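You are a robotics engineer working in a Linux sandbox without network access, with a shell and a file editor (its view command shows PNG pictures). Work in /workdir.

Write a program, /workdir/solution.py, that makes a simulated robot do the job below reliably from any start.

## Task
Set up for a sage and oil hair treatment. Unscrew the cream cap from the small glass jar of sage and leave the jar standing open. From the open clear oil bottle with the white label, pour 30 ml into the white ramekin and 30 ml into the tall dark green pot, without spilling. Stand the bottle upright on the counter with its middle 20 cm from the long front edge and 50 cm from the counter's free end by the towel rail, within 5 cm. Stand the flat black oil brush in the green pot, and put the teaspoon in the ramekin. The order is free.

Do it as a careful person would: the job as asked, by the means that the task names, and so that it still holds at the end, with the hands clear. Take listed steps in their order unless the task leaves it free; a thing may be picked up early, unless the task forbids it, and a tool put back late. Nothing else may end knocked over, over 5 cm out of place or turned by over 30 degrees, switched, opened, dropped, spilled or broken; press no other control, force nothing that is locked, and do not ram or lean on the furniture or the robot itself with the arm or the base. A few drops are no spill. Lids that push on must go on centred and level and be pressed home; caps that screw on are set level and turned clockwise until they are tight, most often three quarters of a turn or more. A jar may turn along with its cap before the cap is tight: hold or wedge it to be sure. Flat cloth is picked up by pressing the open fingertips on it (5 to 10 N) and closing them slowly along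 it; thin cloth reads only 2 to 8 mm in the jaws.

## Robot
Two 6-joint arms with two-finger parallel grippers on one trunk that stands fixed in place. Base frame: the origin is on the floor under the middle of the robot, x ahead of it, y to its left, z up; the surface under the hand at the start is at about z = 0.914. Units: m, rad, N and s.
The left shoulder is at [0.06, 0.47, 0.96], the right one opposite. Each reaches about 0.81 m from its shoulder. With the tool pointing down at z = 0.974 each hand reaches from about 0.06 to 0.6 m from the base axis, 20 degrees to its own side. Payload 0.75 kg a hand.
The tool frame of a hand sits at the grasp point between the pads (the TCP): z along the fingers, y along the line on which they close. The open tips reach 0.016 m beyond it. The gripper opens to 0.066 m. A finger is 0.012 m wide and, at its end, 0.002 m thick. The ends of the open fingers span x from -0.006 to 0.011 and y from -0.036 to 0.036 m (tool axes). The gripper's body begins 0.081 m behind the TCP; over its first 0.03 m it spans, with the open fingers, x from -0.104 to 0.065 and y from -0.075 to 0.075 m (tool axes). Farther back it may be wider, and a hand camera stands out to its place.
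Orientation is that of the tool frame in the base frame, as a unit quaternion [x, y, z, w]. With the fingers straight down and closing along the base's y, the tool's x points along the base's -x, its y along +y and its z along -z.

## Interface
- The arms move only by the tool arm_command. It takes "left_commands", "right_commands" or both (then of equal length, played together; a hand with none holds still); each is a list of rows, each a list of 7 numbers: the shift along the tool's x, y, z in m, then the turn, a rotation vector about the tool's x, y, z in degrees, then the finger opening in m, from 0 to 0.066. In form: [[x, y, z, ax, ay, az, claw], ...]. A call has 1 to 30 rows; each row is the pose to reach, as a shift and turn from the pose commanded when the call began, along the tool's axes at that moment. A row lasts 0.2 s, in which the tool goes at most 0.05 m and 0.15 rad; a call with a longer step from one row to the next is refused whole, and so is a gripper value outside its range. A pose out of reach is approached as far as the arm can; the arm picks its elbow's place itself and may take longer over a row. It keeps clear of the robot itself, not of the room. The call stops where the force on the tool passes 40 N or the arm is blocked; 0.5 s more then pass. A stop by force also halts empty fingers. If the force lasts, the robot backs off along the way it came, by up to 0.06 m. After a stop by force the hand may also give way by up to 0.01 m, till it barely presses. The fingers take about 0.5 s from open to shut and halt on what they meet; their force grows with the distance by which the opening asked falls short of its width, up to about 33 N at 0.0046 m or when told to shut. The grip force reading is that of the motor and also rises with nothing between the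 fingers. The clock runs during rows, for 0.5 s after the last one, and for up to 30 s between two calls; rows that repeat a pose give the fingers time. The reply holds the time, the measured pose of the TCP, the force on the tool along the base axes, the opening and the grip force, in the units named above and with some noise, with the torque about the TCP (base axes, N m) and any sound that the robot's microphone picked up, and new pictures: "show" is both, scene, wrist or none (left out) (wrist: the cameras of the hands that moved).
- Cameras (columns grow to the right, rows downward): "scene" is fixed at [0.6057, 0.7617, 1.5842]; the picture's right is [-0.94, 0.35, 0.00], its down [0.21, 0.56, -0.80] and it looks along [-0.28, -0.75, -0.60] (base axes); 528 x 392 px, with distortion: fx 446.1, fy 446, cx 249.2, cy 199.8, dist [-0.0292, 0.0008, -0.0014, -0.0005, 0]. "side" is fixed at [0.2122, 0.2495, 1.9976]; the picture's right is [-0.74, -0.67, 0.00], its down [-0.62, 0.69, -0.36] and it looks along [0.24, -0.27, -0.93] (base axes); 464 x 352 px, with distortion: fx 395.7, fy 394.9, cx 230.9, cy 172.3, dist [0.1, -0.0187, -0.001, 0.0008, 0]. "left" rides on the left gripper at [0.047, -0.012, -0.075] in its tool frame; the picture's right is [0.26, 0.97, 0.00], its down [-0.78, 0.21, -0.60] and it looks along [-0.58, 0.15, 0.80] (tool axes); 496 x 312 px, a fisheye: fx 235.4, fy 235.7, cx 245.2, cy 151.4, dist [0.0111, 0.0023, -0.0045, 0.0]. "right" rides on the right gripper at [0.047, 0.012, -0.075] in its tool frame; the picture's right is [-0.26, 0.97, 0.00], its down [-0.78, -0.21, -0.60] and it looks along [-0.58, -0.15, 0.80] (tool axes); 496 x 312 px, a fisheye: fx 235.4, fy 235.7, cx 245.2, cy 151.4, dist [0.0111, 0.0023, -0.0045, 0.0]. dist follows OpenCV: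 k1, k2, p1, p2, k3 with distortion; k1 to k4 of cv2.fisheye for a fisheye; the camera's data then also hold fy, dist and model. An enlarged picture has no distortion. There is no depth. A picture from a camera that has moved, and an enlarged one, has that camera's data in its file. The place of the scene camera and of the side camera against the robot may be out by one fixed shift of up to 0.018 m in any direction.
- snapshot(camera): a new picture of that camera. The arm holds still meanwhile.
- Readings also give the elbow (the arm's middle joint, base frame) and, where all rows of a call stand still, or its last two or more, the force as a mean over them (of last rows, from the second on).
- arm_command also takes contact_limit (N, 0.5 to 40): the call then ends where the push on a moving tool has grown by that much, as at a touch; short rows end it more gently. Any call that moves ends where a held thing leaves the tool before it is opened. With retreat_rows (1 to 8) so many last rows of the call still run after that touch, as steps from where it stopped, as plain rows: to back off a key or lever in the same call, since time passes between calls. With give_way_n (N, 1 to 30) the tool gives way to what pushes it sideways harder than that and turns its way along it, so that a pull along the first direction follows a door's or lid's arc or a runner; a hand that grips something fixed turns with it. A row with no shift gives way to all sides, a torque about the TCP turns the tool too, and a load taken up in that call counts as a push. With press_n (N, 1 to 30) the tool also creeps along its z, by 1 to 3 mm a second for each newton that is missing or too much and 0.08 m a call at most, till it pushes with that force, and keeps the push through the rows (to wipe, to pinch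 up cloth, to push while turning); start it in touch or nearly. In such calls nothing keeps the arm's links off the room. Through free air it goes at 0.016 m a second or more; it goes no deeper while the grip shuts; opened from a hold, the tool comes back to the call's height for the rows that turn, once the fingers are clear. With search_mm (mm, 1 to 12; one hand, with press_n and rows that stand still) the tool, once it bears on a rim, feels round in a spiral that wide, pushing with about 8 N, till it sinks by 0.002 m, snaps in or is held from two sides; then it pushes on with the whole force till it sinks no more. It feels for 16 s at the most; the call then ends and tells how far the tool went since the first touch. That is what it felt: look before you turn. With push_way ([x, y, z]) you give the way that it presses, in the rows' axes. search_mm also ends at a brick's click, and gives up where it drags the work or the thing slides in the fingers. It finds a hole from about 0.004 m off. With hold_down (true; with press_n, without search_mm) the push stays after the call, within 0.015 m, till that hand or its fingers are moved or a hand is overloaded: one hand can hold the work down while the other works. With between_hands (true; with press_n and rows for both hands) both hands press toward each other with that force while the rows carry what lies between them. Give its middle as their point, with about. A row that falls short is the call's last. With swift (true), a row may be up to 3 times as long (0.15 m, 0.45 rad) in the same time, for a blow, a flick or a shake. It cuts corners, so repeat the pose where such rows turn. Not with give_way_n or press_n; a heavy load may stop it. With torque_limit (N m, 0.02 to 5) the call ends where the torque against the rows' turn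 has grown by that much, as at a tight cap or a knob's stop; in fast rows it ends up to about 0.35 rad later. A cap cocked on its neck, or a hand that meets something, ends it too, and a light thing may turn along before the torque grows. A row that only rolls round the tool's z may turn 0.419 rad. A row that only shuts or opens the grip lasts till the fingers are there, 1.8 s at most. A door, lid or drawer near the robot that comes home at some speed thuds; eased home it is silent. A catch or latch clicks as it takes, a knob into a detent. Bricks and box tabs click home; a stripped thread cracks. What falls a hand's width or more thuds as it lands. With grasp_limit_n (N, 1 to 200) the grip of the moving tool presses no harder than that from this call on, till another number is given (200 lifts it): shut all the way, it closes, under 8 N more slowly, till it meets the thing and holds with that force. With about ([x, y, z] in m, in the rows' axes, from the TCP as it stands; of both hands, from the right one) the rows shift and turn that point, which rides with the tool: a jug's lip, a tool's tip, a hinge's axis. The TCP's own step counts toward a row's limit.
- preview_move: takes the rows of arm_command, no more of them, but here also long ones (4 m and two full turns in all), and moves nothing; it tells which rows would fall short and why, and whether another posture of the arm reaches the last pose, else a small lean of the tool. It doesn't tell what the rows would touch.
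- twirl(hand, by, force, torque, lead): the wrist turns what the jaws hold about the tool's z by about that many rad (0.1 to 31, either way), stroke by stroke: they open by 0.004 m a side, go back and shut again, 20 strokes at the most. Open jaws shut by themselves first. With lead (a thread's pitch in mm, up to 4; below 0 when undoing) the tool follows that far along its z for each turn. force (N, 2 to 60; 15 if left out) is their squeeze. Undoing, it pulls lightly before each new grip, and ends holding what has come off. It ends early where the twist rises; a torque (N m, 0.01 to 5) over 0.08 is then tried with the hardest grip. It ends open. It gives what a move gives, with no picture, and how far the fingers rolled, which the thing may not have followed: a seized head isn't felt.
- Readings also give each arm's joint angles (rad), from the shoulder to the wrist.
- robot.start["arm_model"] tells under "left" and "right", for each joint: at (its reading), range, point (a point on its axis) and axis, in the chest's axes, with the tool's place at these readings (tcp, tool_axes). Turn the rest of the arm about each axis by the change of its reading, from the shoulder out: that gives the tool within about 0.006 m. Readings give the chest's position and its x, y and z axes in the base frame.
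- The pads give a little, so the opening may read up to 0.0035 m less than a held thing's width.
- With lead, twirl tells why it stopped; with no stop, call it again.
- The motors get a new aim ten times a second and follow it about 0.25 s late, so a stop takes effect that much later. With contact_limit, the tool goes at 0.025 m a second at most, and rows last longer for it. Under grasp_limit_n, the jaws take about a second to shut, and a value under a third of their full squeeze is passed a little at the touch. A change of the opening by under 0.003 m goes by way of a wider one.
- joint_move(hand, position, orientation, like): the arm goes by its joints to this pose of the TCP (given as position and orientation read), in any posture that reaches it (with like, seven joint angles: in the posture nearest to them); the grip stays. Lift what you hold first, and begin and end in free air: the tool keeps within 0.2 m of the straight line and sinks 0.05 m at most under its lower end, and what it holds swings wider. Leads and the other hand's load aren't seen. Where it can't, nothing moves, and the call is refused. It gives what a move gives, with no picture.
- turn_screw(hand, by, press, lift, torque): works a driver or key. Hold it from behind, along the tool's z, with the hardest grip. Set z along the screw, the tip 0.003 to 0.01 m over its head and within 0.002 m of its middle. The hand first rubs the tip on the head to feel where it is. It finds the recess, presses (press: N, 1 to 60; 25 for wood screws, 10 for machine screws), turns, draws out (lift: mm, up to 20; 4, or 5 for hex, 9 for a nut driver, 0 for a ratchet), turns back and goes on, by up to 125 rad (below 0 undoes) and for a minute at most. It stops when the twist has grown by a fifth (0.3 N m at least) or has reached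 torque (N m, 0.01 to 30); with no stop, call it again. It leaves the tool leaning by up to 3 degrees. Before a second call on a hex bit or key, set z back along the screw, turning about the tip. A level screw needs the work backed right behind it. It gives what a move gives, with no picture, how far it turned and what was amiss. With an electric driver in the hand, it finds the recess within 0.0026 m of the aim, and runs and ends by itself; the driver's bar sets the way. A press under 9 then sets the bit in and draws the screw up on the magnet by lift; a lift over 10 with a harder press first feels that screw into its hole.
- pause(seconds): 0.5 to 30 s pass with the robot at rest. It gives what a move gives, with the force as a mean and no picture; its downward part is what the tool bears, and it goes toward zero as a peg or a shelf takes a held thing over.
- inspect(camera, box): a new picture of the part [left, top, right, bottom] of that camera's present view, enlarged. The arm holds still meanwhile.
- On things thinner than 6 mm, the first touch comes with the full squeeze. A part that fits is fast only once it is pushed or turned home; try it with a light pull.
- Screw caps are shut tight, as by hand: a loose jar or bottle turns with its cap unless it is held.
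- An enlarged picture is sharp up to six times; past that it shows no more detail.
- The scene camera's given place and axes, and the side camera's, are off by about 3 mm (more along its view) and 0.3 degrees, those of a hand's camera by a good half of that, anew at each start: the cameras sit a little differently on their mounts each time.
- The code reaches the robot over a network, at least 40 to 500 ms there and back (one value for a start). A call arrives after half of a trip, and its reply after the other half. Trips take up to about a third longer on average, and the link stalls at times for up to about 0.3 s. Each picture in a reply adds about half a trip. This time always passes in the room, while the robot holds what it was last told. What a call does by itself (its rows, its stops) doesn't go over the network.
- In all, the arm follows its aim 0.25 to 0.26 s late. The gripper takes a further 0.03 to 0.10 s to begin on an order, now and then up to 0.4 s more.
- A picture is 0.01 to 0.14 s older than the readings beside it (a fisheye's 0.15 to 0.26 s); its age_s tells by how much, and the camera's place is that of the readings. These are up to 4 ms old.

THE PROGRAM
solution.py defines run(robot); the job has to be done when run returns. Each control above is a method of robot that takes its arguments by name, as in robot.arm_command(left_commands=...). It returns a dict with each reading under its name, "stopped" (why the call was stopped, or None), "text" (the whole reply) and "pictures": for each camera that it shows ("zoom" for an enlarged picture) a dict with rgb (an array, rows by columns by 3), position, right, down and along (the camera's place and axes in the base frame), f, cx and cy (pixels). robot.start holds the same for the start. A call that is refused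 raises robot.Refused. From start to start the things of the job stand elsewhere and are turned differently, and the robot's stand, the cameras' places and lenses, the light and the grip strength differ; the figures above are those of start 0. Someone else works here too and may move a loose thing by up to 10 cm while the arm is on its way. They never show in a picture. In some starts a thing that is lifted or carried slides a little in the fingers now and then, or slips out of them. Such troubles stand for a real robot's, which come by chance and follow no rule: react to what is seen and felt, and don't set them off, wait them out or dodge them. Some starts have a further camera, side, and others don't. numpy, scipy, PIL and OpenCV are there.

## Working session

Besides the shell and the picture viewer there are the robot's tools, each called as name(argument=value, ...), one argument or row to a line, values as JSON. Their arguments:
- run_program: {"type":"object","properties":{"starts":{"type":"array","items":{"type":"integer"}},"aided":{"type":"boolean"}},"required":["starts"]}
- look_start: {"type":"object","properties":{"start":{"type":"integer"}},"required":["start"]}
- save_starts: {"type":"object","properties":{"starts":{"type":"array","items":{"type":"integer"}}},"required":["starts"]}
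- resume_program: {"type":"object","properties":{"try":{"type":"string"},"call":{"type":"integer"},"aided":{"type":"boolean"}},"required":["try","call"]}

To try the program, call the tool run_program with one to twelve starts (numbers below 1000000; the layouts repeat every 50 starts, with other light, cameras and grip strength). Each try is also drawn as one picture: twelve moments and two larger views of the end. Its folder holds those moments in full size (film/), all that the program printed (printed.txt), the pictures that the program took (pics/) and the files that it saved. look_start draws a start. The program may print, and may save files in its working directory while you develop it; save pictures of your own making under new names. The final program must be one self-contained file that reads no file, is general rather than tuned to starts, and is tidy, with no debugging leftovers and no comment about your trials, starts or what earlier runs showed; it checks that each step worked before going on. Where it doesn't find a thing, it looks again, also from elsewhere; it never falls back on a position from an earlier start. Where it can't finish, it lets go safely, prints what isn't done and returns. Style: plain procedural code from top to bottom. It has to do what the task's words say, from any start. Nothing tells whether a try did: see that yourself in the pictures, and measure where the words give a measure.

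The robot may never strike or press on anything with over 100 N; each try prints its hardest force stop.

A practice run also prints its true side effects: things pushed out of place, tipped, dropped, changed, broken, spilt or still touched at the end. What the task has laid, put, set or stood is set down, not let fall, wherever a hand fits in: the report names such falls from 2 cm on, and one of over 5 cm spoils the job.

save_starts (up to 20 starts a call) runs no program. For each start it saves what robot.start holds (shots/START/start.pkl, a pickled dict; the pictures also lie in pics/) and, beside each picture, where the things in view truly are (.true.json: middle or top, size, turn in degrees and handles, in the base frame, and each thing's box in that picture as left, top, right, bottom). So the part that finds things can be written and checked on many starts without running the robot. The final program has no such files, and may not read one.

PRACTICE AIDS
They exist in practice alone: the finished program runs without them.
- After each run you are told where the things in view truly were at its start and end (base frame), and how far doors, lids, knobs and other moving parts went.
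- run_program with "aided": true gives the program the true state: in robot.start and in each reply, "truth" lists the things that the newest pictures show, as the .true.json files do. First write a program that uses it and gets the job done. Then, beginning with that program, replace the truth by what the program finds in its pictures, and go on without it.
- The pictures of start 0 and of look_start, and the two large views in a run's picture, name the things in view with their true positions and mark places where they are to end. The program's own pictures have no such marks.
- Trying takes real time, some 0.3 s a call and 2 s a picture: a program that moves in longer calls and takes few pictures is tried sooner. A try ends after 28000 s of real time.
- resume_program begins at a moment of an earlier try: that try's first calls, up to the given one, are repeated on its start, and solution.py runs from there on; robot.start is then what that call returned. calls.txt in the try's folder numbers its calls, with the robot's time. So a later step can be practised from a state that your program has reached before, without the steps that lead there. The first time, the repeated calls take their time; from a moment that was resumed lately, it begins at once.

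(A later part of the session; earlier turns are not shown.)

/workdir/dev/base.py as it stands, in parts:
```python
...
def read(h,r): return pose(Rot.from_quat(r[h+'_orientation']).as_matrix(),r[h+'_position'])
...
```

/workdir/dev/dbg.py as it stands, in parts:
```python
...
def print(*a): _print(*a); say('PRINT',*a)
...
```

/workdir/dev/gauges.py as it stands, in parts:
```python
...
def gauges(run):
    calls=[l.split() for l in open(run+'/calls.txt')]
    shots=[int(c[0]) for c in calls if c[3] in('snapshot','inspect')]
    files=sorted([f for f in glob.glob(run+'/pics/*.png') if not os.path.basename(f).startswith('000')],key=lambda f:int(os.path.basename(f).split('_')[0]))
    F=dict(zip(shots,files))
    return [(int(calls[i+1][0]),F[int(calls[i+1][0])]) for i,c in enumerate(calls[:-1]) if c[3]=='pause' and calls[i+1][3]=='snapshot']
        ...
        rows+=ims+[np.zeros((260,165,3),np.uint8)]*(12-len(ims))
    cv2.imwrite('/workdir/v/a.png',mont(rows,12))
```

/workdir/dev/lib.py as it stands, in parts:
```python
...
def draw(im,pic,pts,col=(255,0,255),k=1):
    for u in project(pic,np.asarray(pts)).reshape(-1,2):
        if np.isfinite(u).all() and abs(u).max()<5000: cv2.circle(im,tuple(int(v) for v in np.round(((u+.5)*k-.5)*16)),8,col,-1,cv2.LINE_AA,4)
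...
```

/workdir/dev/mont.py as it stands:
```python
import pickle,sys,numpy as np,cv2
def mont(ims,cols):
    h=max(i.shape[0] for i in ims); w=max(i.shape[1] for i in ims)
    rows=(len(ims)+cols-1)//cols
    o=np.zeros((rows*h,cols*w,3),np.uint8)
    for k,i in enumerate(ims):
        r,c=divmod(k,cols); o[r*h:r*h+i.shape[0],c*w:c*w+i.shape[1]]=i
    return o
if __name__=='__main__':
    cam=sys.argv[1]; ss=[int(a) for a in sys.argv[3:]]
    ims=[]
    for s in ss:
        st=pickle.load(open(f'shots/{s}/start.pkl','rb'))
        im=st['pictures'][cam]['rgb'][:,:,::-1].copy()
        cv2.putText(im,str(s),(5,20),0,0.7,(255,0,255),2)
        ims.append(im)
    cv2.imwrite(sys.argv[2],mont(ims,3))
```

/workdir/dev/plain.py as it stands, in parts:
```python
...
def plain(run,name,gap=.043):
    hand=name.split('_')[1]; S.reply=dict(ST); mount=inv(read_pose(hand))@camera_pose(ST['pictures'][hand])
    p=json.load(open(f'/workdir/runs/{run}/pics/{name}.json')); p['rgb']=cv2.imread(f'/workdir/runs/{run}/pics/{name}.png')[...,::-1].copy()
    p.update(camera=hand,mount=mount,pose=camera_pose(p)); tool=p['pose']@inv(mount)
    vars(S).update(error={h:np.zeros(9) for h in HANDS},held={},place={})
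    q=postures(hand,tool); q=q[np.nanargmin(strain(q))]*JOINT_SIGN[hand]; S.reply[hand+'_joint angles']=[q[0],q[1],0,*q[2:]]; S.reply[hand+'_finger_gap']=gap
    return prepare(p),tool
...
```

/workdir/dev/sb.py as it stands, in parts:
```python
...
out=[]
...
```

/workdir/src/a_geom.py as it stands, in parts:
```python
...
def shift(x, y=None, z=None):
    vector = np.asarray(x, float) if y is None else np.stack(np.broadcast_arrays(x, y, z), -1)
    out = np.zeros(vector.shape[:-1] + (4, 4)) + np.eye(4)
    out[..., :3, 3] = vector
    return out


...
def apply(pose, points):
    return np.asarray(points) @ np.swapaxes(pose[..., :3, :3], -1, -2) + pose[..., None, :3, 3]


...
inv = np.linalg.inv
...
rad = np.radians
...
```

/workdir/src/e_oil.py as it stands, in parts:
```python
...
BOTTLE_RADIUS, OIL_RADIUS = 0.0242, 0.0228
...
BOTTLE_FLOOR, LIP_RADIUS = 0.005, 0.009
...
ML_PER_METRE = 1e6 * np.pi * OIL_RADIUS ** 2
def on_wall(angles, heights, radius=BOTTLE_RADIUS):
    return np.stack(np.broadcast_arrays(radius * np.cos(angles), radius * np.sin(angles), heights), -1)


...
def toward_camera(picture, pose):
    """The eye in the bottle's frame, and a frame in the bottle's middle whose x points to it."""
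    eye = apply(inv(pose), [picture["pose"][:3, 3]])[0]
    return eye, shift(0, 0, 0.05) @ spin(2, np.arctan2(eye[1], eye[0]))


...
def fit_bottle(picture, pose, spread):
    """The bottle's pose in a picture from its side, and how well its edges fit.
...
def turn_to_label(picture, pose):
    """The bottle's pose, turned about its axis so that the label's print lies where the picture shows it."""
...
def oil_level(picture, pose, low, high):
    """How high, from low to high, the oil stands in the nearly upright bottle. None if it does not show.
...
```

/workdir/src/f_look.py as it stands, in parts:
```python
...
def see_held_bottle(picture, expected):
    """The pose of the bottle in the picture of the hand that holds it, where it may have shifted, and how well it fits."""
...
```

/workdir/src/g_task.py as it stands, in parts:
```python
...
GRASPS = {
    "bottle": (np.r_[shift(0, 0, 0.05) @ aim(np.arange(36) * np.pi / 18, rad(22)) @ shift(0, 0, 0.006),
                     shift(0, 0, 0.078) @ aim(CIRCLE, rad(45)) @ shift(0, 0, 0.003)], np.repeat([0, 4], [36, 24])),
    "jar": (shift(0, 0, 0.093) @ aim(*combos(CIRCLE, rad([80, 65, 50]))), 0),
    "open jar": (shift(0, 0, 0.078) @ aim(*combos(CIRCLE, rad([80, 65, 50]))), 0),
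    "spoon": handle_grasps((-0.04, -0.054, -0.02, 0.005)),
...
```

View /workdir/v/ends036.png

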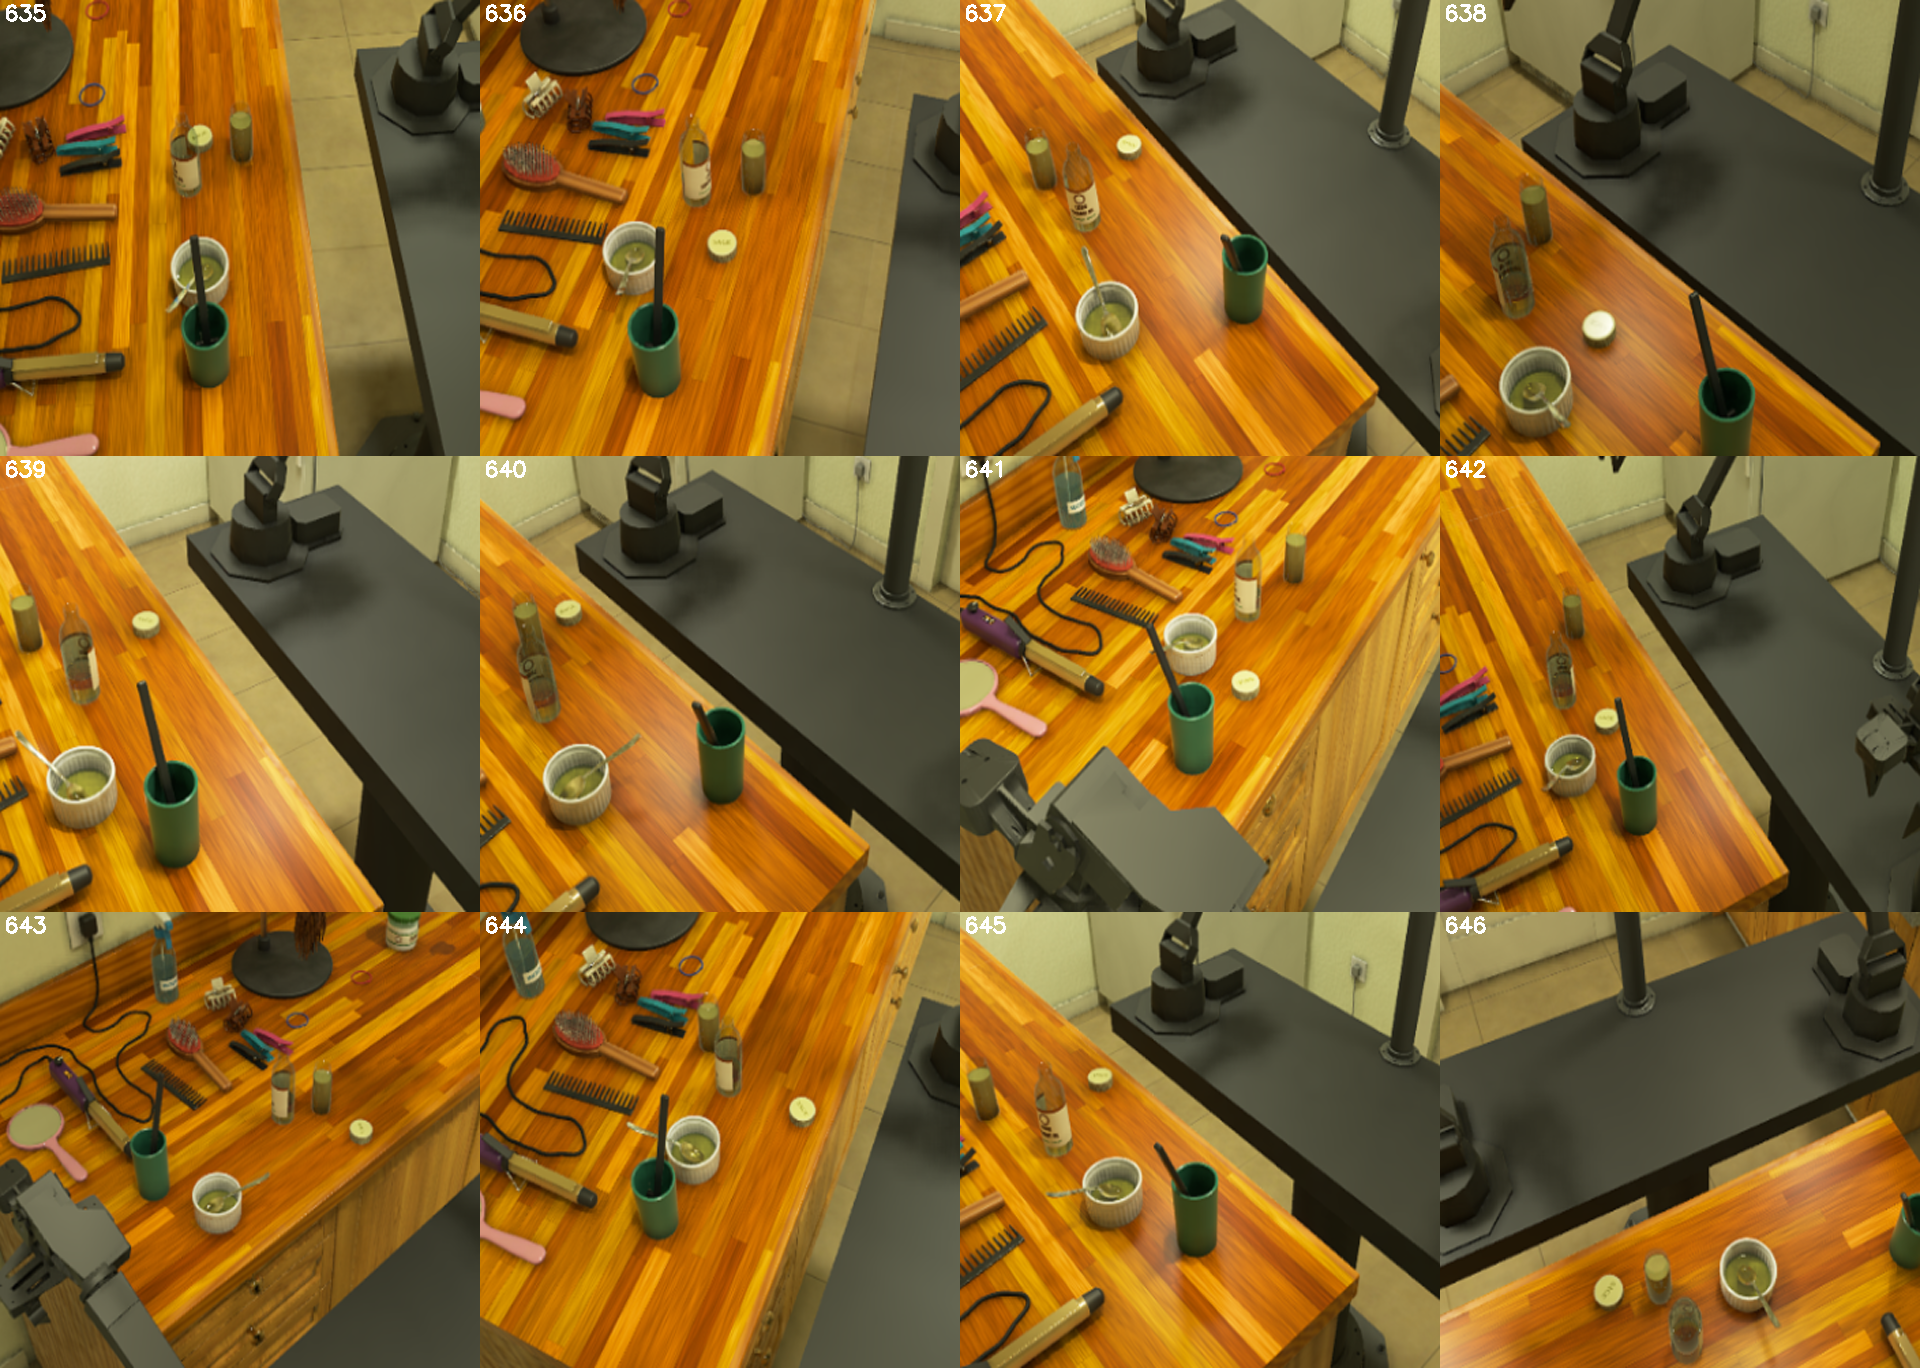

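```bash
cd /workdir && python3 dev/gauges.py 036 0 6 && cp v/a.png v/g1.png && python3 dev/gauges.py 036 6 12 && cp v/a.png v/g2.png; grep -n "remap" src/*.py
```

```text
635 9
636 18
637 9
638 14
639 10
640 9
641 11
642 10
643 9
644 11
645 11
646 9
src/c_see.py:40:    return cv2.remap(image, pixels, None, cv2.INTER_LINEAR), seen
src/d_find.py:241:            jump = cv2.remap(local["plain"], inner, None, 1) - cv2.remap(local["plain"], outer, None, 1)
src/d_find.py:242:            right = np.take_along_axis(cv2.remap(local["colours"], inner, None, 1), colours[None, :, None], -1)[..., 0]
```

View /workdir/v/g1.png

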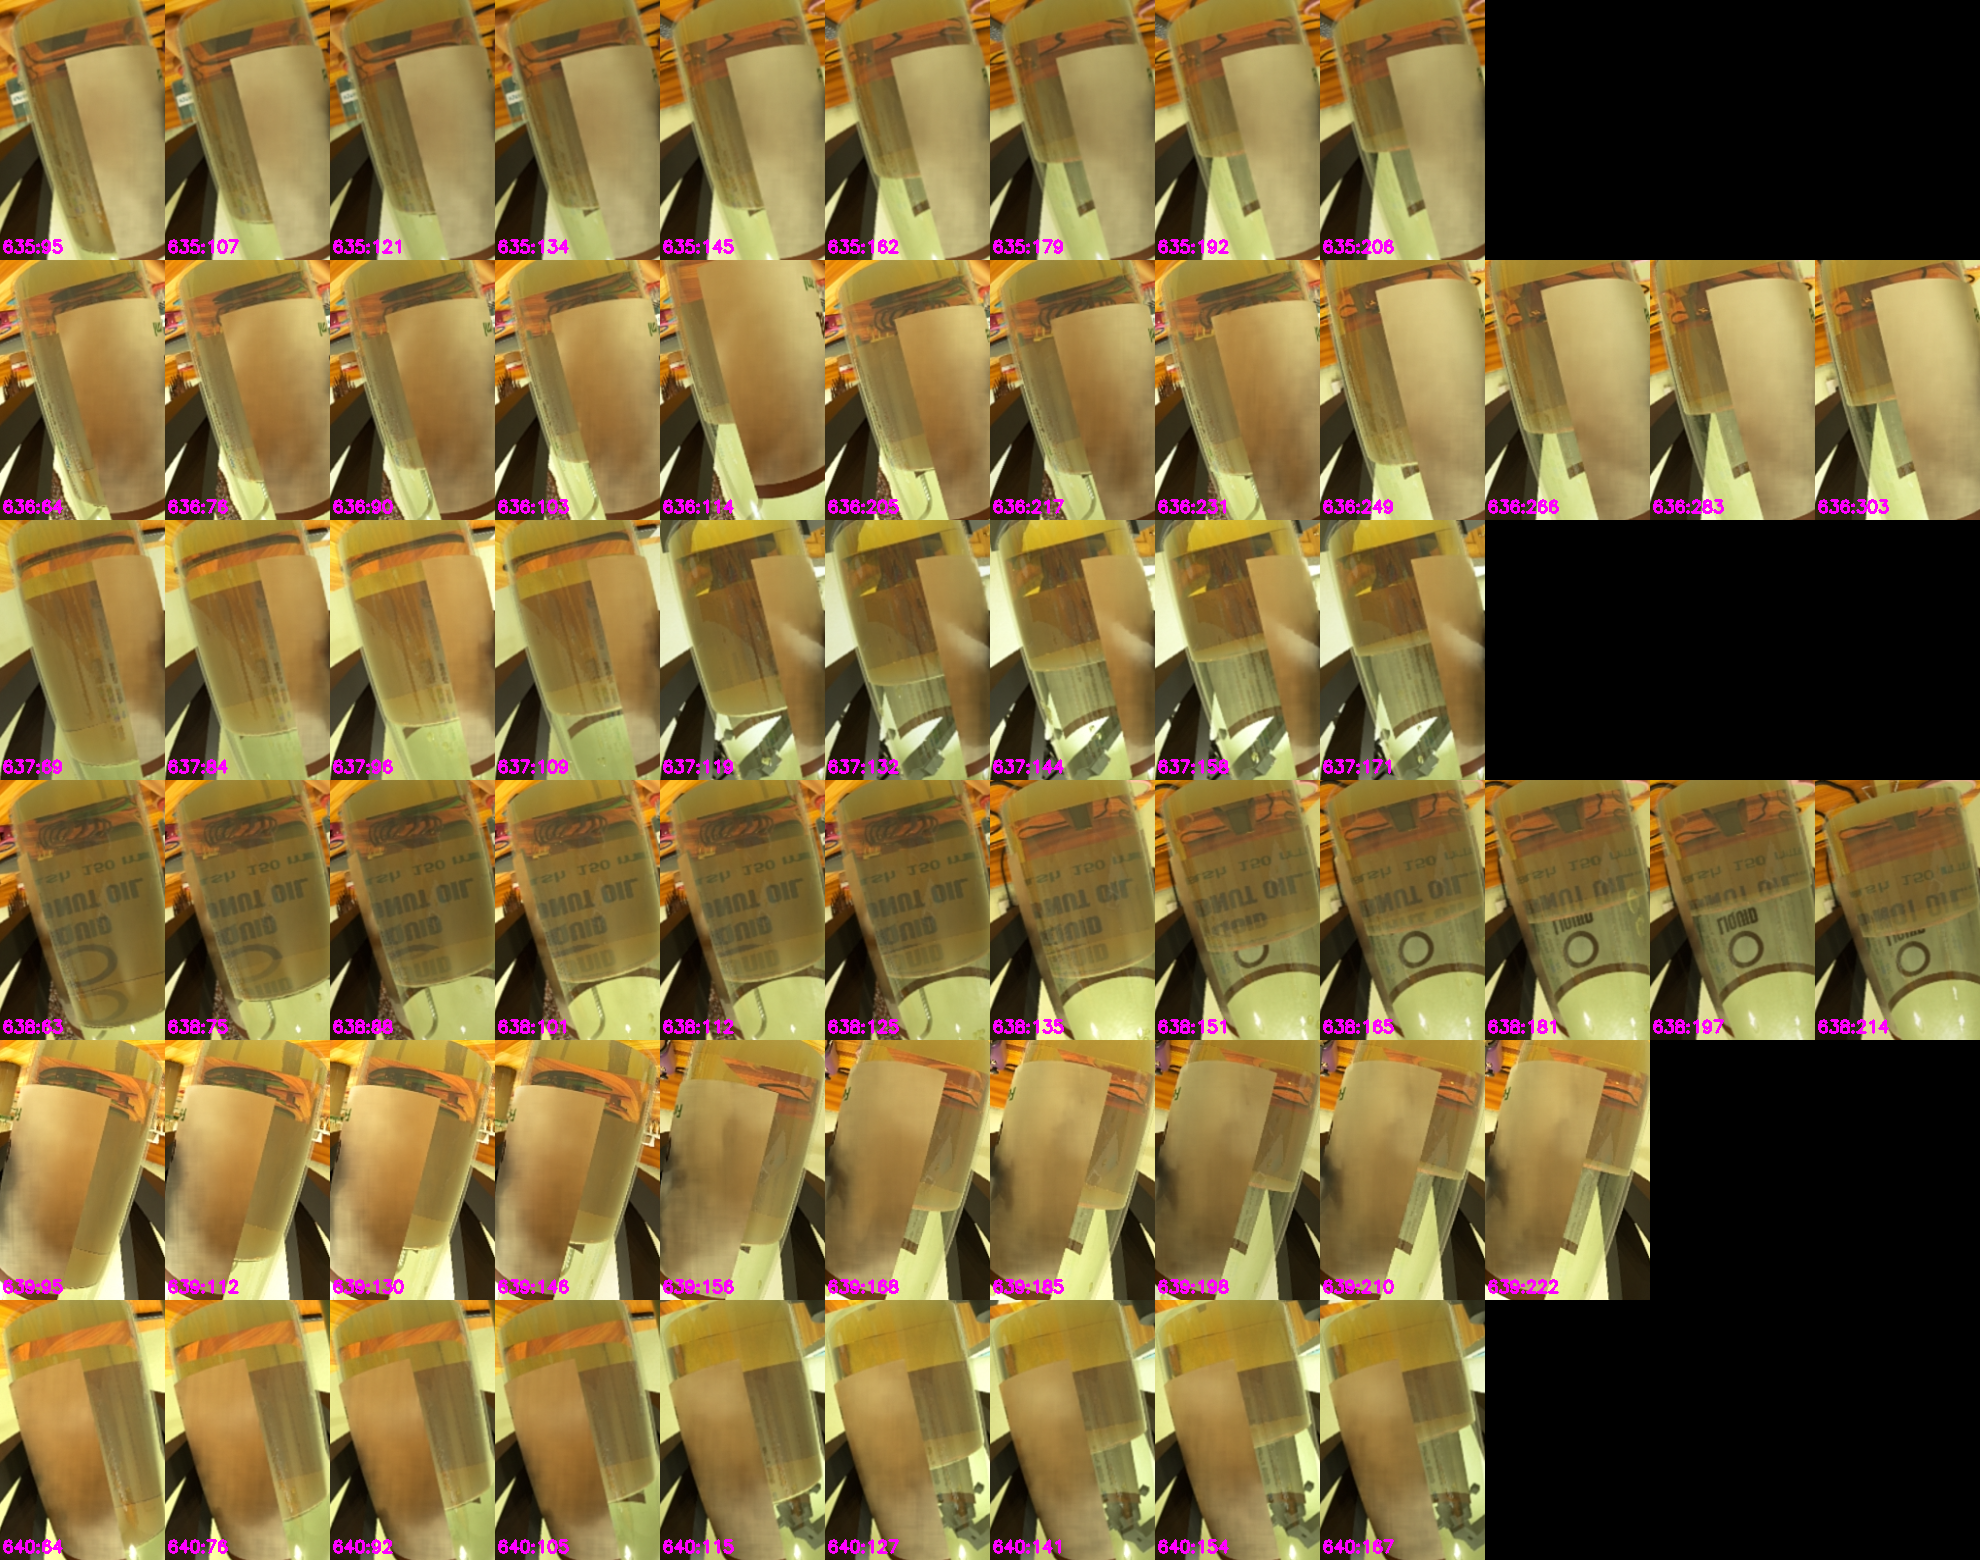

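```bash
cd /workdir && cat dev/plain.py; sed -n 60,125p runs/036_start637/calls.txt | tr '\n' ';'; echo; sed -n 180,330p runs/036_start638/calls.txt | tr '\n' ';'
```

```text
# rebuilds the state for a hand picture of a plain run
exec(open('/workdir/dev/lib.py').read())
ST=pickle.load(open('/workdir/shots/0/start.pkl','rb'))
def plain(run,name,gap=.043):
    hand=name.split('_')[1]; S.reply=dict(ST); mount=inv(read_pose(hand))@camera_pose(ST['pictures'][hand])
    p=json.load(open(f'/workdir/runs/{run}/pics/{name}.json')); p['rgb']=cv2.imread(f'/workdir/runs/{run}/pics/{name}.png')[...,::-1].copy()
    p.update(camera=hand,mount=mount,pose=camera_pose(p)); tool=p['pose']@inv(mount)
    vars(S).update(error={h:np.zeros(9) for h in HANDS},held={},place={})
    q=postures(hand,tool); q=q[np.nanargmin(strain(q))]*JOINT_SIGN[hand]; S.reply[hand+'_joint angles']=[q[0],q[1],0,*q[2:]]; S.reply[hand+'_finger_gap']=gap
    return prepare(p),tool
def overlay(p,pose,k=1):
    im=p['rgb'].copy(); eye=toward_camera(p,pose)[0]; draw(im,p,apply(pose,label_edges('bottle',eye)[0]))
    z=np.arange(.087,BOTTLE_TOP,.002); r=np.interp(z,*BOTTLE_INSIDE.T)+.001; sl=np.gradient(r,z); half=np.arccos(np.clip((r-sl*(z-eye[2]))/norm(eye[:2]),-1,1))
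    for s in(-1,1): draw(im,p,apply(pose,on_wall(np.arctan2(eye[1],eye[0])+s*half,z,r)),(0,0,255))
    return im
60 135.4 s snapshot;61 142.2 s arm_command;62 143.3 s arm_command;63 143.7 s snapshot;64 144.4 s inspect;65 145.1 s inspect;66 148.3 s arm_command;67 149.4 s arm_command;68 152.2 s pause;69 152.6 s snapshot;70 155.1 s arm_command;71 156.2 s arm_command;72 156.6 s snapshot;73 157.4 s inspect;74 158.1 s inspect;75 161.9 s arm_command;76 164.2 s arm_command;77 165.9 s pause;78 169.7 s arm_command;79 171.6 s arm_command;80 172.7 s arm_command;81 173.8 s arm_command;82 175.0 s arm_command;83 178.1 s pause;84 178.6 s snapshot;85 181.0 s arm_command;86 182.3 s arm_command;87 182.7 s snapshot;88 183.5 s inspect;89 184.1 s inspect;90 187.8 s arm_command;91 190.2 s arm_command;92 192.9 s pause;93 196.6 s arm_command;94 198.8 s arm_command;95 201.7 s pause;96 202.1 s snapshot;97 204.4 s arm_command;98 205.6 s arm_command;99 205.9 s snapshot;100 206.8 s inspect;101 207.4 s inspect;102 211.2 s arm_command;103 213.5 s arm_command;104 217.9 s pause;105 221.6 s arm_command;106 223.7 s arm_command;107 224.8 s arm_command;108 227.8 s pause;109 228.2 s snapshot;110 229.5 s snapshot;111 230.1 s snapshot;112 234.1 s arm_command;113 235.3 s arm_command;114 235.6 s snapshot;115 236.5 s inspect;116 237.1 s inspect;117 240.4 s arm_command;118 243.3 s pause;119 243.8 s snapshot;120 246.5 s arm_command;121 246.8 s snapshot;122 247.8 s inspect;123 248.4 s inspect;124 252.1 s arm_command;125 254.5 s arm_command;
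180 296.3 s pause;181 296.4 s snapshot;182 298.4 s arm_command;183 299.3 s arm_command;184 300.1 s arm_command;185 301.0 s arm_command;186 301.9 s arm_command;187 302.1 s snapshot;188 302.3 s inspect;189 302.6 s inspect;190 306.0 s arm_command;191 308.1 s arm_command;192 309.2 s pause;193 313.0 s arm_command;194 314.9 s arm_command;195 316.1 s arm_command;196 318.7 s pause;197 318.9 s snapshot;198 321.0 s arm_command;199 321.9 s arm_command;200 322.7 s arm_command;201 323.6 s arm_command;202 324.5 s arm_command;203 325.3 s arm_command;204 326.2 s arm_command;205 326.4 s snapshot;206 326.6 s inspect;207 326.9 s inspect;208 330.3 s arm_command;209 332.3 s arm_command;210 336.5 s pause;211 340.2 s arm_command;212 342.0 s arm_command;213 344.7 s pause;214 344.8 s snapshot;215 349.1 s arm_command;216 350.0 s arm_command;217 351.0 s arm_command;218 351.9 s arm_command;219 352.1 s snapshot;220 356.1 s arm_command;221 357.0 s arm_command;222 357.2 s snapshot;223 359.3 s snapshot;224 359.5 s snapshot;225 362.1 s arm_command;226 362.3 s snapshot;227 364.4 s snapshot;228 364.7 s snapshot;229 366.8 s arm_command;230 368.8 s arm_command;231 369.7 s arm_command;232 370.6 s arm_command;233 371.4 s arm_command;234 372.3 s arm_command;235 373.2 s arm_command;236 374.1 s arm_command;237 374.9 s arm_command;238 375.8 s arm_command;239 376.6 s arm_command;240 377.5 s arm_command;241 378.4 s arm_command;242 379.3 s arm_command;243 380.5 s arm_command;244 383.2 s arm_command;245 388.4 s arm_command;246 389.0 s snapshot;247 389.3 s snapshot;248 396.0 s arm_command;249 396.9 s arm_command;250 397.0 s snapshot;251 399.2 s arm_command;252 400.9 s arm_command;253 401.0 s snapshot;254 403.2 s arm_command;255 405.6 s arm_command;256 406.9 s arm_command;257 409.0 s arm_command;258 409.8 s arm_command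;259 410.0 s snapshot;260 413.0 s snapshot;261 413.2 s snapshot;262 415.8 s arm_command;263 417.4 s arm_command;264 418.5 s arm_command;265 418.7 s snapshot;266 421.3 s snapshot;267 421.6 s snapshot;268 423.1 s arm_command;269 423.9 s arm_command;270 424.8 s arm_command;271 426.9 s arm_command;272 427.7 s arm_command;273 428.6 s arm_command;274 429.5 s arm_command;275 430.3 s arm_command;276 431.2 s arm_command;277 432.1 s arm_command;278 433.7 s arm_command;279 436.4 s arm_command;280 436.6 s snapshot;281 436.9 s snapshot;282 438.7 s arm_command;283 439.7 s arm_command;284 439.8 s snapshot;285 441.9 s arm_command;286 443.6 s arm_command;287 444.5 s arm_command;288 444.6 s snapshot;289 446.5 s arm_command;290 447.4 s arm_command;291 448.2 s arm_command;292 450.7 s arm_command;293 451.6 s arm_command;294 453.4 s arm_command;295 455.5 s arm_command;296 456.4 s arm_command;297 456.5 s snapshot;298 457.1 s snapshot;299 457.3 s snapshot;300 463.2 s arm_command;301 464.1 s arm_command;302 464.2 s snapshot;303 468.2 s inspect;304 468.5 s inspect;305 471.4 s arm_command;306 474.0 s pause;307 474.2 s snapshot;308 476.4 s arm_command;309 477.2 s arm_command;310 478.1 s arm_command;311 479.0 s arm_command;312 479.9 s arm_command;313 480.8 s arm_command;314 481.0 s snapshot;315 481.5 s inspect;316 481.7 s inspect;317 485.1 s arm_command;318 487.2 s arm_command;319 491.3 s pause;320 495.0 s arm_command;321 496.9 s arm_command;322 497.7 s arm_command;323 500.4 s pause;324 500.6 s snapshot;325 500.8 s snapshot;326 501.1 s snapshot;327 509.9 s arm_command;328 511.9 s arm_command;329 512.8 s arm_command;330 513.0 s snapshot;
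```

```bash
cd /workdir && cat src/f_look.py | sed -n 1,420p
```

```text
# ---------------------------------------------------------------- keeping track of the things

THINGS = ("pot", "ramekin", "jar", "bottle", "brush", "spoon")
OUTWARD = {"left": 1, "right": -1}
BRISTLES_START, BRUSH_END = 0.075, 0.1

# Where a hand's camera overlooks the counter: x, y (outward), z, heading from straight out of the shoulder, pitch, roll.
LOOKOUTS = ((0.33, 0.22, 1.12, 0, 90, 0), (0.43, 0.22, 1.12, 0, 78, 90), (0.42, 0.12, 1.12, 0, 65, 0),
            (0.48, 0.08, 1.16, -30, 30, -90), (0.45, 0.16, 1.16, 30, 30, 90), (0.4, 0.16, 1.16, 0, 45, 150))


def heading(hand, point):
    return np.arctan2(point[..., 1] - SHOULDER[hand][1], point[..., 0] - SHOULDER[hand][0])


def overlook(hand):
    """Pictures of the counter from the hand's camera."""
    pictures, side = [], OUTWARD[hand]
    for x, y, z, yaw, pitch, roll in LOOKOUTS:
        point = np.array([x, side * y, z])
        options = postures(hand, shift(point) @ aim(heading(hand, point) + side * rad(yaw), rad(pitch), -side * rad(roll)))
        if np.isfinite(strain(options).min()):
            travel(hand, options[strain(options).argmin()], tolerance=0.05)
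            pictures.append(hand_picture(hand))
    park(hand)
    return pictures


def park(hand):
    if np.abs(joints(hand) - READY).max() > rad(8):
        travel(hand, READY, OPEN, tolerance=0.05)


def map_tiles(camera):
    """Enlarged pictures that cover the counter, with no more layers than the map needs."""
    tiles = []
    for x, y in zip(*combos((0.37, 0.62), (-0.42, -0.1, 0.22))):
        tile = fixed_picture(camera, [(x + dx, y + dy, COUNTER) for dx in (-0.13, 0.13) for dy in (-0.17, 0.17)])
        if tile:
            tiles.append(dict(tile, colours=None, plain=None, even=None))
    return tiles


def overlook_with_both(tiles):
    """Calibrates both arms on the map and finds the counter's edges. Gives the hands' pictures from above."""
    views = [picture for hand in HANDS for picture in overlook(hand)]
    if min(len(S.sightings[hand]) for hand in HANDS) < 3:
        raise GiveUp("the hand cameras cannot find their place on the counter")
    place_map(tiles + list(S.fixed.values()) + views)
    find_counter(list(S.fixed.values()) + views)
    sharpen_counter(list(S.fixed.values()) + views)
    return [view for view in views if view["pose"][2, 2] < -0.6]


def survey():
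    """Maps the counter, calibrates both arms on the map and finds the things."""
    S.fixed = {camera: prepare(dict(picture, camera=camera, pose=camera_pose(picture)))
               for camera, picture in S.robot.start["pictures"].items() if camera not in HANDS}
    main = "side" if "side" in S.fixed else "scene"
    find_counter(list(S.fixed.values()))
    tiles = map_tiles(main)
    build_map(tiles + [S.fixed[main]])
    for camera, picture in S.fixed.items():
        pose = picture["pose"]
        if camera != main and register(picture)[0] < 0.6:
            picture["pose"] = pose
    pictures = overlook_with_both(tiles) + [fixed_picture(camera) for camera in S.fixed]
    for name in THINGS:
        pose = find(name, pictures)
        if pose is not None:
            S.place[name] = pose
    build_map(tiles + [S.fixed[main]])


def track(name, pictures):
    """Finds the thing at or near its last place. Tells whether it is found or merely hidden."""
    known = S.place[name]
    pose, quality, share = refit(name, pictures, known)
    hidden = share < 0.15
    if hidden or quality < CLEAR[name] + 0.15:
        elsewhere = find(name, pictures, known, 0.1 + (CLEAR[name] if hidden else quality))
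        if elsewhere is None and (hidden or quality < CLEAR[name]):
            return hidden or quality > CLEAR[name] - 0.1
        pose = pose if elsewhere is None else elsewhere
    if name in ROUND:
        pose[:3, :3] = known[:3, :3]
    S.label_known &= name != "bottle" or norm(pose[:3, 3] - known[:3, 3]) < 0.015
    S.place[name] = pose
    return True


def lose(name):
    S.lost[name] = S.place.pop(name)
    raise GiveUp(f"the {name} is no longer where it was")


def check_place(name, pictures=()):
    """Measures the thing's place anew, in close-ups and in these pictures."""
    if not track(name, close_ups(S.place[name]) + list(pictures)):
        lose(name)


def look_over():
    """Checks with the fixed cameras that the things which they can see have not been moved."""
    pictures = [fixed_picture(camera) for camera in S.fixed]
    for name in sorted(set(S.place) - S.stowed):
        known = S.place[name]
        pose, quality, share = refit(name, pictures, known)
        if share > 0.5 and (quality < CLEAR[name] + 0.1 or norm(pose[:3, 3] - known[:3, 3]) > 0.01):
            track(name, close_ups(S.place[name]))
            if norm(S.place[name][:3, 3] - known[:3, 3]) < (0.03 if name == "bottle" else 0.012):
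                S.place[name] = known


def close_ups(pose):
    """Enlarged pictures of the fixed cameras round this place."""
    corners = apply(shift(pose[:3, 3]), np.array(combos([-0.12, 0.12], [-0.12, 0.12], [0, 0.1])).T)
    return [picture for picture in (fixed_picture(camera, corners) for camera in S.fixed) if picture]


def look_down_on(pose):
    """A picture of this place from a free hand, in a list that is empty if no hand gets there."""
    turn, pitch, height = combos(rad([0, -30, 30]), rad([90, 75, 60, 45]), [0.25, 0.29])
    options = []
    for hand in set(HANDS) - set(S.held):
        aimed = shift(*pose[:2, 3], COUNTER) @ aim(heading(hand, pose[:3, 3]) + turn, pitch)
        poses = aimed @ shift(0, 0, -height / np.sin(pitch))
        cost, q = rate(hand, poses[:, None], OPEN)
        cost += height / np.sin(pitch) / 0.05
        options.append((cost.min(), hand, q[cost.argmin(), 0]))
    cost, hand, q = min(options, default=(np.inf, None, None))
    if np.isinf(cost):
        return []
    travel(hand, q, OPEN, tolerance=0.05)
    picture = hand_picture(hand)
    park(hand)
    return [picture]


def counter_spots():
    return [shift(S.edge + 0.14, S.end - y, COUNTER) for y in (0.55, 0.35, 0.15, 0.75)]


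def search(name):
    """Looks for a thing spot by spot, from the fixed cameras and from the hands. Tells whether it is found."""
    near, spots = S.lost.get(name), counter_spots()
    if near is not None:
        spots = [shift(*near[:2, 3], COUNTER)] + sorted(spots, key=lambda spot: norm(spot[:2, 3] - near[:2, 3]))
    pictures = [fixed_picture(camera) for camera in S.fixed]
    for spot in spots:
        for look in (close_ups, look_down_on):
            pictures += look(spot)
            pose = find(name, pictures, near if spot is spots[0] else None)
            if pose is not None:
                S.place[name] = pose
                S.label_known &= name != "bottle"
                return True
    return False


def need(name):
    if name not in S.place and not search(name):
        raise GiveUp(f"the {name} cannot be found")


def look_again():
    """Measures the places of all things on the counter anew, from above as well."""
    pictures = [picture for spot in counter_spots() for picture in look_down_on(spot)]
    pictures += [fixed_picture(camera) for camera in S.fixed]
    for name in sorted(set(S.place) - S.stowed):
        if not track(name, pictures):
            S.lost[name] = S.place.pop(name)
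            if not search(name):
                S.place[name] = S.lost[name]


def look_at(name, hand):
    """Measures the place of the thing in front of the hand anew."""
    picture = hand_picture(hand)
    if name == "bottle":
        if not see_bottle(picture):
            check_place(name)
            if not see_bottle(picture, 0.1):
                lose(name)
        return
    pose, quality, share = refit(name, [picture], S.place[name])
    if quality > CLEAR[name] + 0.15 and share > 0.3:
        S.place[name] = pose
    else:
        check_place(name, [picture])


def see_bottle(picture, credit=0.0):
    """Measures the standing bottle and its label in a picture from its side. Tells whether it is there.

    A fit that agrees with the known place may be poorer by the credit.
    """
    spread = [0.004, 0.001, 0.002, 0, 0, rad(5)]
    rough, outline_shows = find_shoulder(picture, S.place["bottle"])
    pose = turn_to_label(picture, fit_bottle(picture, turn_to_label(picture, rough), spread)[0])
    starts = [pose] + [shift(rough[:3, 3] - pose[:3, 3] + z * UP) @ pose for z in (-0.003, 0.003)]
    pose, quality = max((fit_bottle(picture, start, spread) for start in starts), key=lambda pair: pair[1])
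    if quality + credit * (norm((pose - S.place["bottle"])[:2, 3]) < 0.01) < max(0.83, 1.55 - outline_shows):
        return False
    pose[2, 3] = COUNTER
    S.place["bottle"], S.label_known = pose, True
    return True


def sight_cost(grips):
    """How badly the hand's camera sees the bristles, for poses of the brush in the tool frame."""
    ray = apply(grips, [(BRUSH_END, 0, 0.005)])[..., 0, :] - HAND_CAMERA
    return np.interp(np.degrees(np.arctan2(-ray[..., 0], ray[..., 2])), [0, 52, 56, 62, 72, 75, 80], [30, 12, 2, 0, 0, 12, 30])


def see_bristles(hand, picture):
    """Finds how the held brush has swung and slid, by the step from its dark head to its pale bristles.

    Tells whether they show.
    """
    def at(image, x, y):
        return sample(picture, image, apply(tool_pose(hand) @ grips, np.c_[x, open_side * y, np.full(len(x), 0.005)]))[0]

    grip, light = S.held[hand][1], np.log(picture["even"][..., 1] + 0.03)
    open_side = -np.sign((inv(grip) @ picture["mount"])[1, 3])
    swing, skew, slide = combos(rad(np.arange(-30, 60, 0.5)), rad(np.arange(-2, 2.1, 0.5)), np.arange(-4, 5) * 0.003)
    grips = PADS @ spin(1, swing) @ spin(2, skew) @ inv(PADS) @ grip @ shift(slide, 0, 0)
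    x, y = combos([0.003, 0.01, 0.018], np.linspace(0, 0.014, 5))
    colour = at(picture["colours"], BRISTLES_START + x, y)
    step = np.clip((at(light, BRISTLES_START + x, y) - at(light, BRISTLES_START - x, y)) / 0.7, -1, 1)
    clearness = (step * colour[..., SOLID] * ramp(colour[..., GREEN], 1, 0.5)).mean(1)
    x, y = np.array([(0.01, 0.0055), (0.03, 0.0055), (0.05, 0.018), (0.06, 0.018), (0.07, 0.018), (0.09, 0.018)]).T
    side = np.tanh(np.abs(at(light, x, y + 0.0015) - at(light, x, y - 0.0015)) / 0.5).mean(1)
    best = (clearness + 0.3 * side - 0.02 * ((slide / 0.005) ** 2 + (skew / rad(1.5)) ** 2) - 0.15 * np.abs(swing)).argmax()
    seen = clearness[best] > (0.5 if abs(swing[best]) < rad(2) else 0.6)
    if seen:
        S.held[hand] = ("brush", grips[best])
    return seen


def see_swung_bottle(picture, expected):
    """The best pose of the held bottle among those swung far round between the fingers, and how well it fits."""
    tool = picture["pose"] @ inv(picture["mount"])
    pivot = tool @ shift((inv(tool) @ expected @ shift(0, 0, (inv(expected) @ tool)[2, 3]))[:3, 3])
    fits = []
    for swing, slide in zip(*combos(rad([-36, -18, 18, 36]), [0.0, 0.02, 0.04])):
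        start = pivot @ spin(1, swing) @ inv(pivot) @ expected @ shift(0, 0, -slide)
        rough = fit_bottle(picture, start, [0.003, 0.001, 0.007, rad(0.3), rad(5), rad(4)])[0]
        fits.append(fit_label(picture, rough, rough)[:2])
    return max(fits, key=lambda pair: pair[1] + 0.5 * find_shoulder(picture, pair[0])[1])


def see_held_bottle(picture, expected):
    """The pose of the bottle in the picture of the hand that holds it, where it may have shifted, and how well it fits."""
    pose, quality, miss = fit_label(picture, expected, expected)
    if quality > 0.8 and miss < 0.0003:
        return expected, quality
    quality += 0.02
    for slide in (0, 0.017, 0.034, 0.05):
        if slide == 0 or quality < 0.85:
            slid = expected @ shift(0, 0, -slide)
            rough = fit_bottle(picture, slid, [0.003, 0.001, 0.007, rad(0.3), rad(2.5), rad(4)])[0]
            fine, share, _ = fit_label(picture, rough, slid)
            doubt = slide and 3 * slide + 0.5 * (find_shoulder(picture, pose)[1] - find_shoulder(picture, fine)[1])
            if share - doubt > quality:
                pose, quality = fine, share
    if quality < 0.85:
        swung, share = see_swung_bottle(picture, expected)
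        if share > max(0.87, quality + 0.1) and find_shoulder(picture, swung)[1] > find_shoulder(picture, pose)[1]:
            pose, quality = swung, share
    closer, share, _ = fit_label(picture, pose, pose)
    return closer if share > quality + 0.02 else pose, quality


def look_in_hand(hand):
    """Measures how the held thing sits in the fingers."""
    check_grip(hand)
    picture = hand_picture(hand)
    name, grip = S.held[hand]
    tool = tool_pose(hand)
    pose, quality = tool @ grip, 0
    if name == "bottle" and by_neck(grip):
        views = [(view, pose) for view in close_ups(pose)]
        change, quality, _ = fit(name, views, np.array([0.003, 0.002, 0.007, rad(2), rad(10), 0]), inv(grip) @ PADS)
        pose, quality = pose @ change, quality + 0.15
    elif name == "bottle":
        pose, quality = see_held_bottle(picture, pose)
    elif name == "spoon":
        spread = np.array([0.004, 0.0015, 0.001, 0, rad(4), rad(0.7)])
        change, quality, _ = fit(name, [(picture, pose)], spread, inv(grip) @ PADS, stay=0.1)
        pose = pose @ change
    elif name == "brush" and sight_cost(grip) < 20:
        see_bristles(hand, picture)
    if quality > 0.65:
        S.held[hand] = (name, inv(tool) @ pose)
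    return picture
```

```bash
cd /workdir && cat > dev/levels.py <<'E'
# levels.py run...: re-reads the level in the gauge pictures of plain runs
exec(open('/workdir/dev/plain.py').read())
sys.path.insert(0,'/workdir/dev')
from gauges import gauges
from mont import mont
import os
ims=[]
for run in sys.argv[1:]:
    run=os.path.basename(glob.glob(f'/workdir/runs/{run}')[0]); out=[]; grip=None; last=None
    for n,f in gauges('/workdir/runs/'+run):
        name=os.path.basename(f)[:-4]; p,tool=plain(run,name)
        pose=None
        if grip is not None:
            pose,q=see_held_bottle(p,tool@grip)
        if grip is None or q<.8:
            g0=inv(GRASPS['bottle'][0][0]); best=[]
            for dz in(0,-.006,.006):
                s=turn_to_label(p,tool@g0@shift(0,0,dz)); s=fit_bottle(p,s,[.003,.001,.005,rad(1),rad(2.5),rad(4)])[0]; s=turn_to_label(p,s)
                best.append(see_held_bottle(p,s))
            if pose is not None: best.append((pose,q))
            pose,q=max(best,key=lambda t:t[1])
        grip=inv(tool)@pose
        lo,hi=(95,145) if last is None else (last-25,last+4)
        lv=oil_level(p,pose,*(BOTTLE_FLOOR+np.array([lo,hi])/ML_PER_METRE))
        ml=(lv-BOTTLE_FLOOR)*ML_PER_METRE if lv else np.nan
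        out.append(f'{n}:{ml:.1f}(q{q:.2f},{(last-ml) if last else 0:+.1f})'); last=ml if lv else last
        im=p['rgb'].copy()
        if lv: draw(im,p,apply(pose,on_wall(np.arctan2(*toward_camera(p,pose)[0][1::-1])+rad(np.arange(-60,61,15.)),lv,OIL_RADIUS)),(0,0,255))
        w=im.shape[1]; im=im[:,w//2-(120 if 'right' in f else 85):][:,:200,::-1].copy(); cv2.putText(im,f'{run[-3:]}:{n} {ml:.1f}',(2,300),0,.55,(255,0,255),2); ims.append(im)
    print(run,' '.join(out),flush=True)
cv2.imwrite('/workdir/v/a.png',mont(ims,9))
E
timeout 300 python3 dev/levels.py '036*637' '036*638' '036*645'
```

```text
036_start637 69:120.5(q0.99,+0.0) 84:101.4(q0.94,+19.1) 96:95.6(q0.96,+5.7) 109:89.6(q0.95,+6.1) 119:89.7(q0.94,-0.2) 132:73.9(q0.96,+15.9) 144:66.8(q0.96,+7.0) 158:62.1(q0.96,+4.7) 171:55.0(q0.96,+7.0)
Traceback (most recent call last):
  File "/workdir/dev/levels.py", line 14, in <module>
    pose,q=see_held_bottle(p,tool@grip)
           ~~~~~~~~~~~~~~~^^^^^^^^^^^^^
  File "/workdir/src/f_look.py", line 270, in see_held_bottle
    swung, share = see_swung_bottle(picture, expected)
                   ~~~~~~~~~~~~~~~~^^^^^^^^^^^^^^^^^^^
  File "/workdir/src/f_look.py", line 251, in see_swung_bottle
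    fits.append(fit_label(picture, rough, rough)[:2])
                ~~~~~~~~~^^^^^^^^^^^^^^^^^^^^^^^
  File "/workdir/src/e_oil.py", line 88, in fit_label
    across, seen = sample(picture, image, apply(pose, points[:, None] + offsets[:, None] * normals[:, None]))
                   ~~~~~~^^^^^^^^^^^^^^^^^^^^^^^^^^^^^^^^^^^^^^^^^^^^^^^^^^^^^^^^^^^^^^^^^^^^^^^^^^^^^^^^^^^^
  File "/workdir/src/c_see.py", line 40, in sample
    return cv2.remap(image, pixels, None, cv2.INTER_LINEAR), seen
           ~~~~~~~~~^^^^^^^^^^^^^^^^^^^^^^^^^^^^^^^^^^^^^^^
cv2.error: OpenCV(4.12.0) /io/opencv/modules/imgproc/src/imgwarp.cpp:1703: error: (-215:Assertion failed) !_map1.empty() in function 'remap'
```

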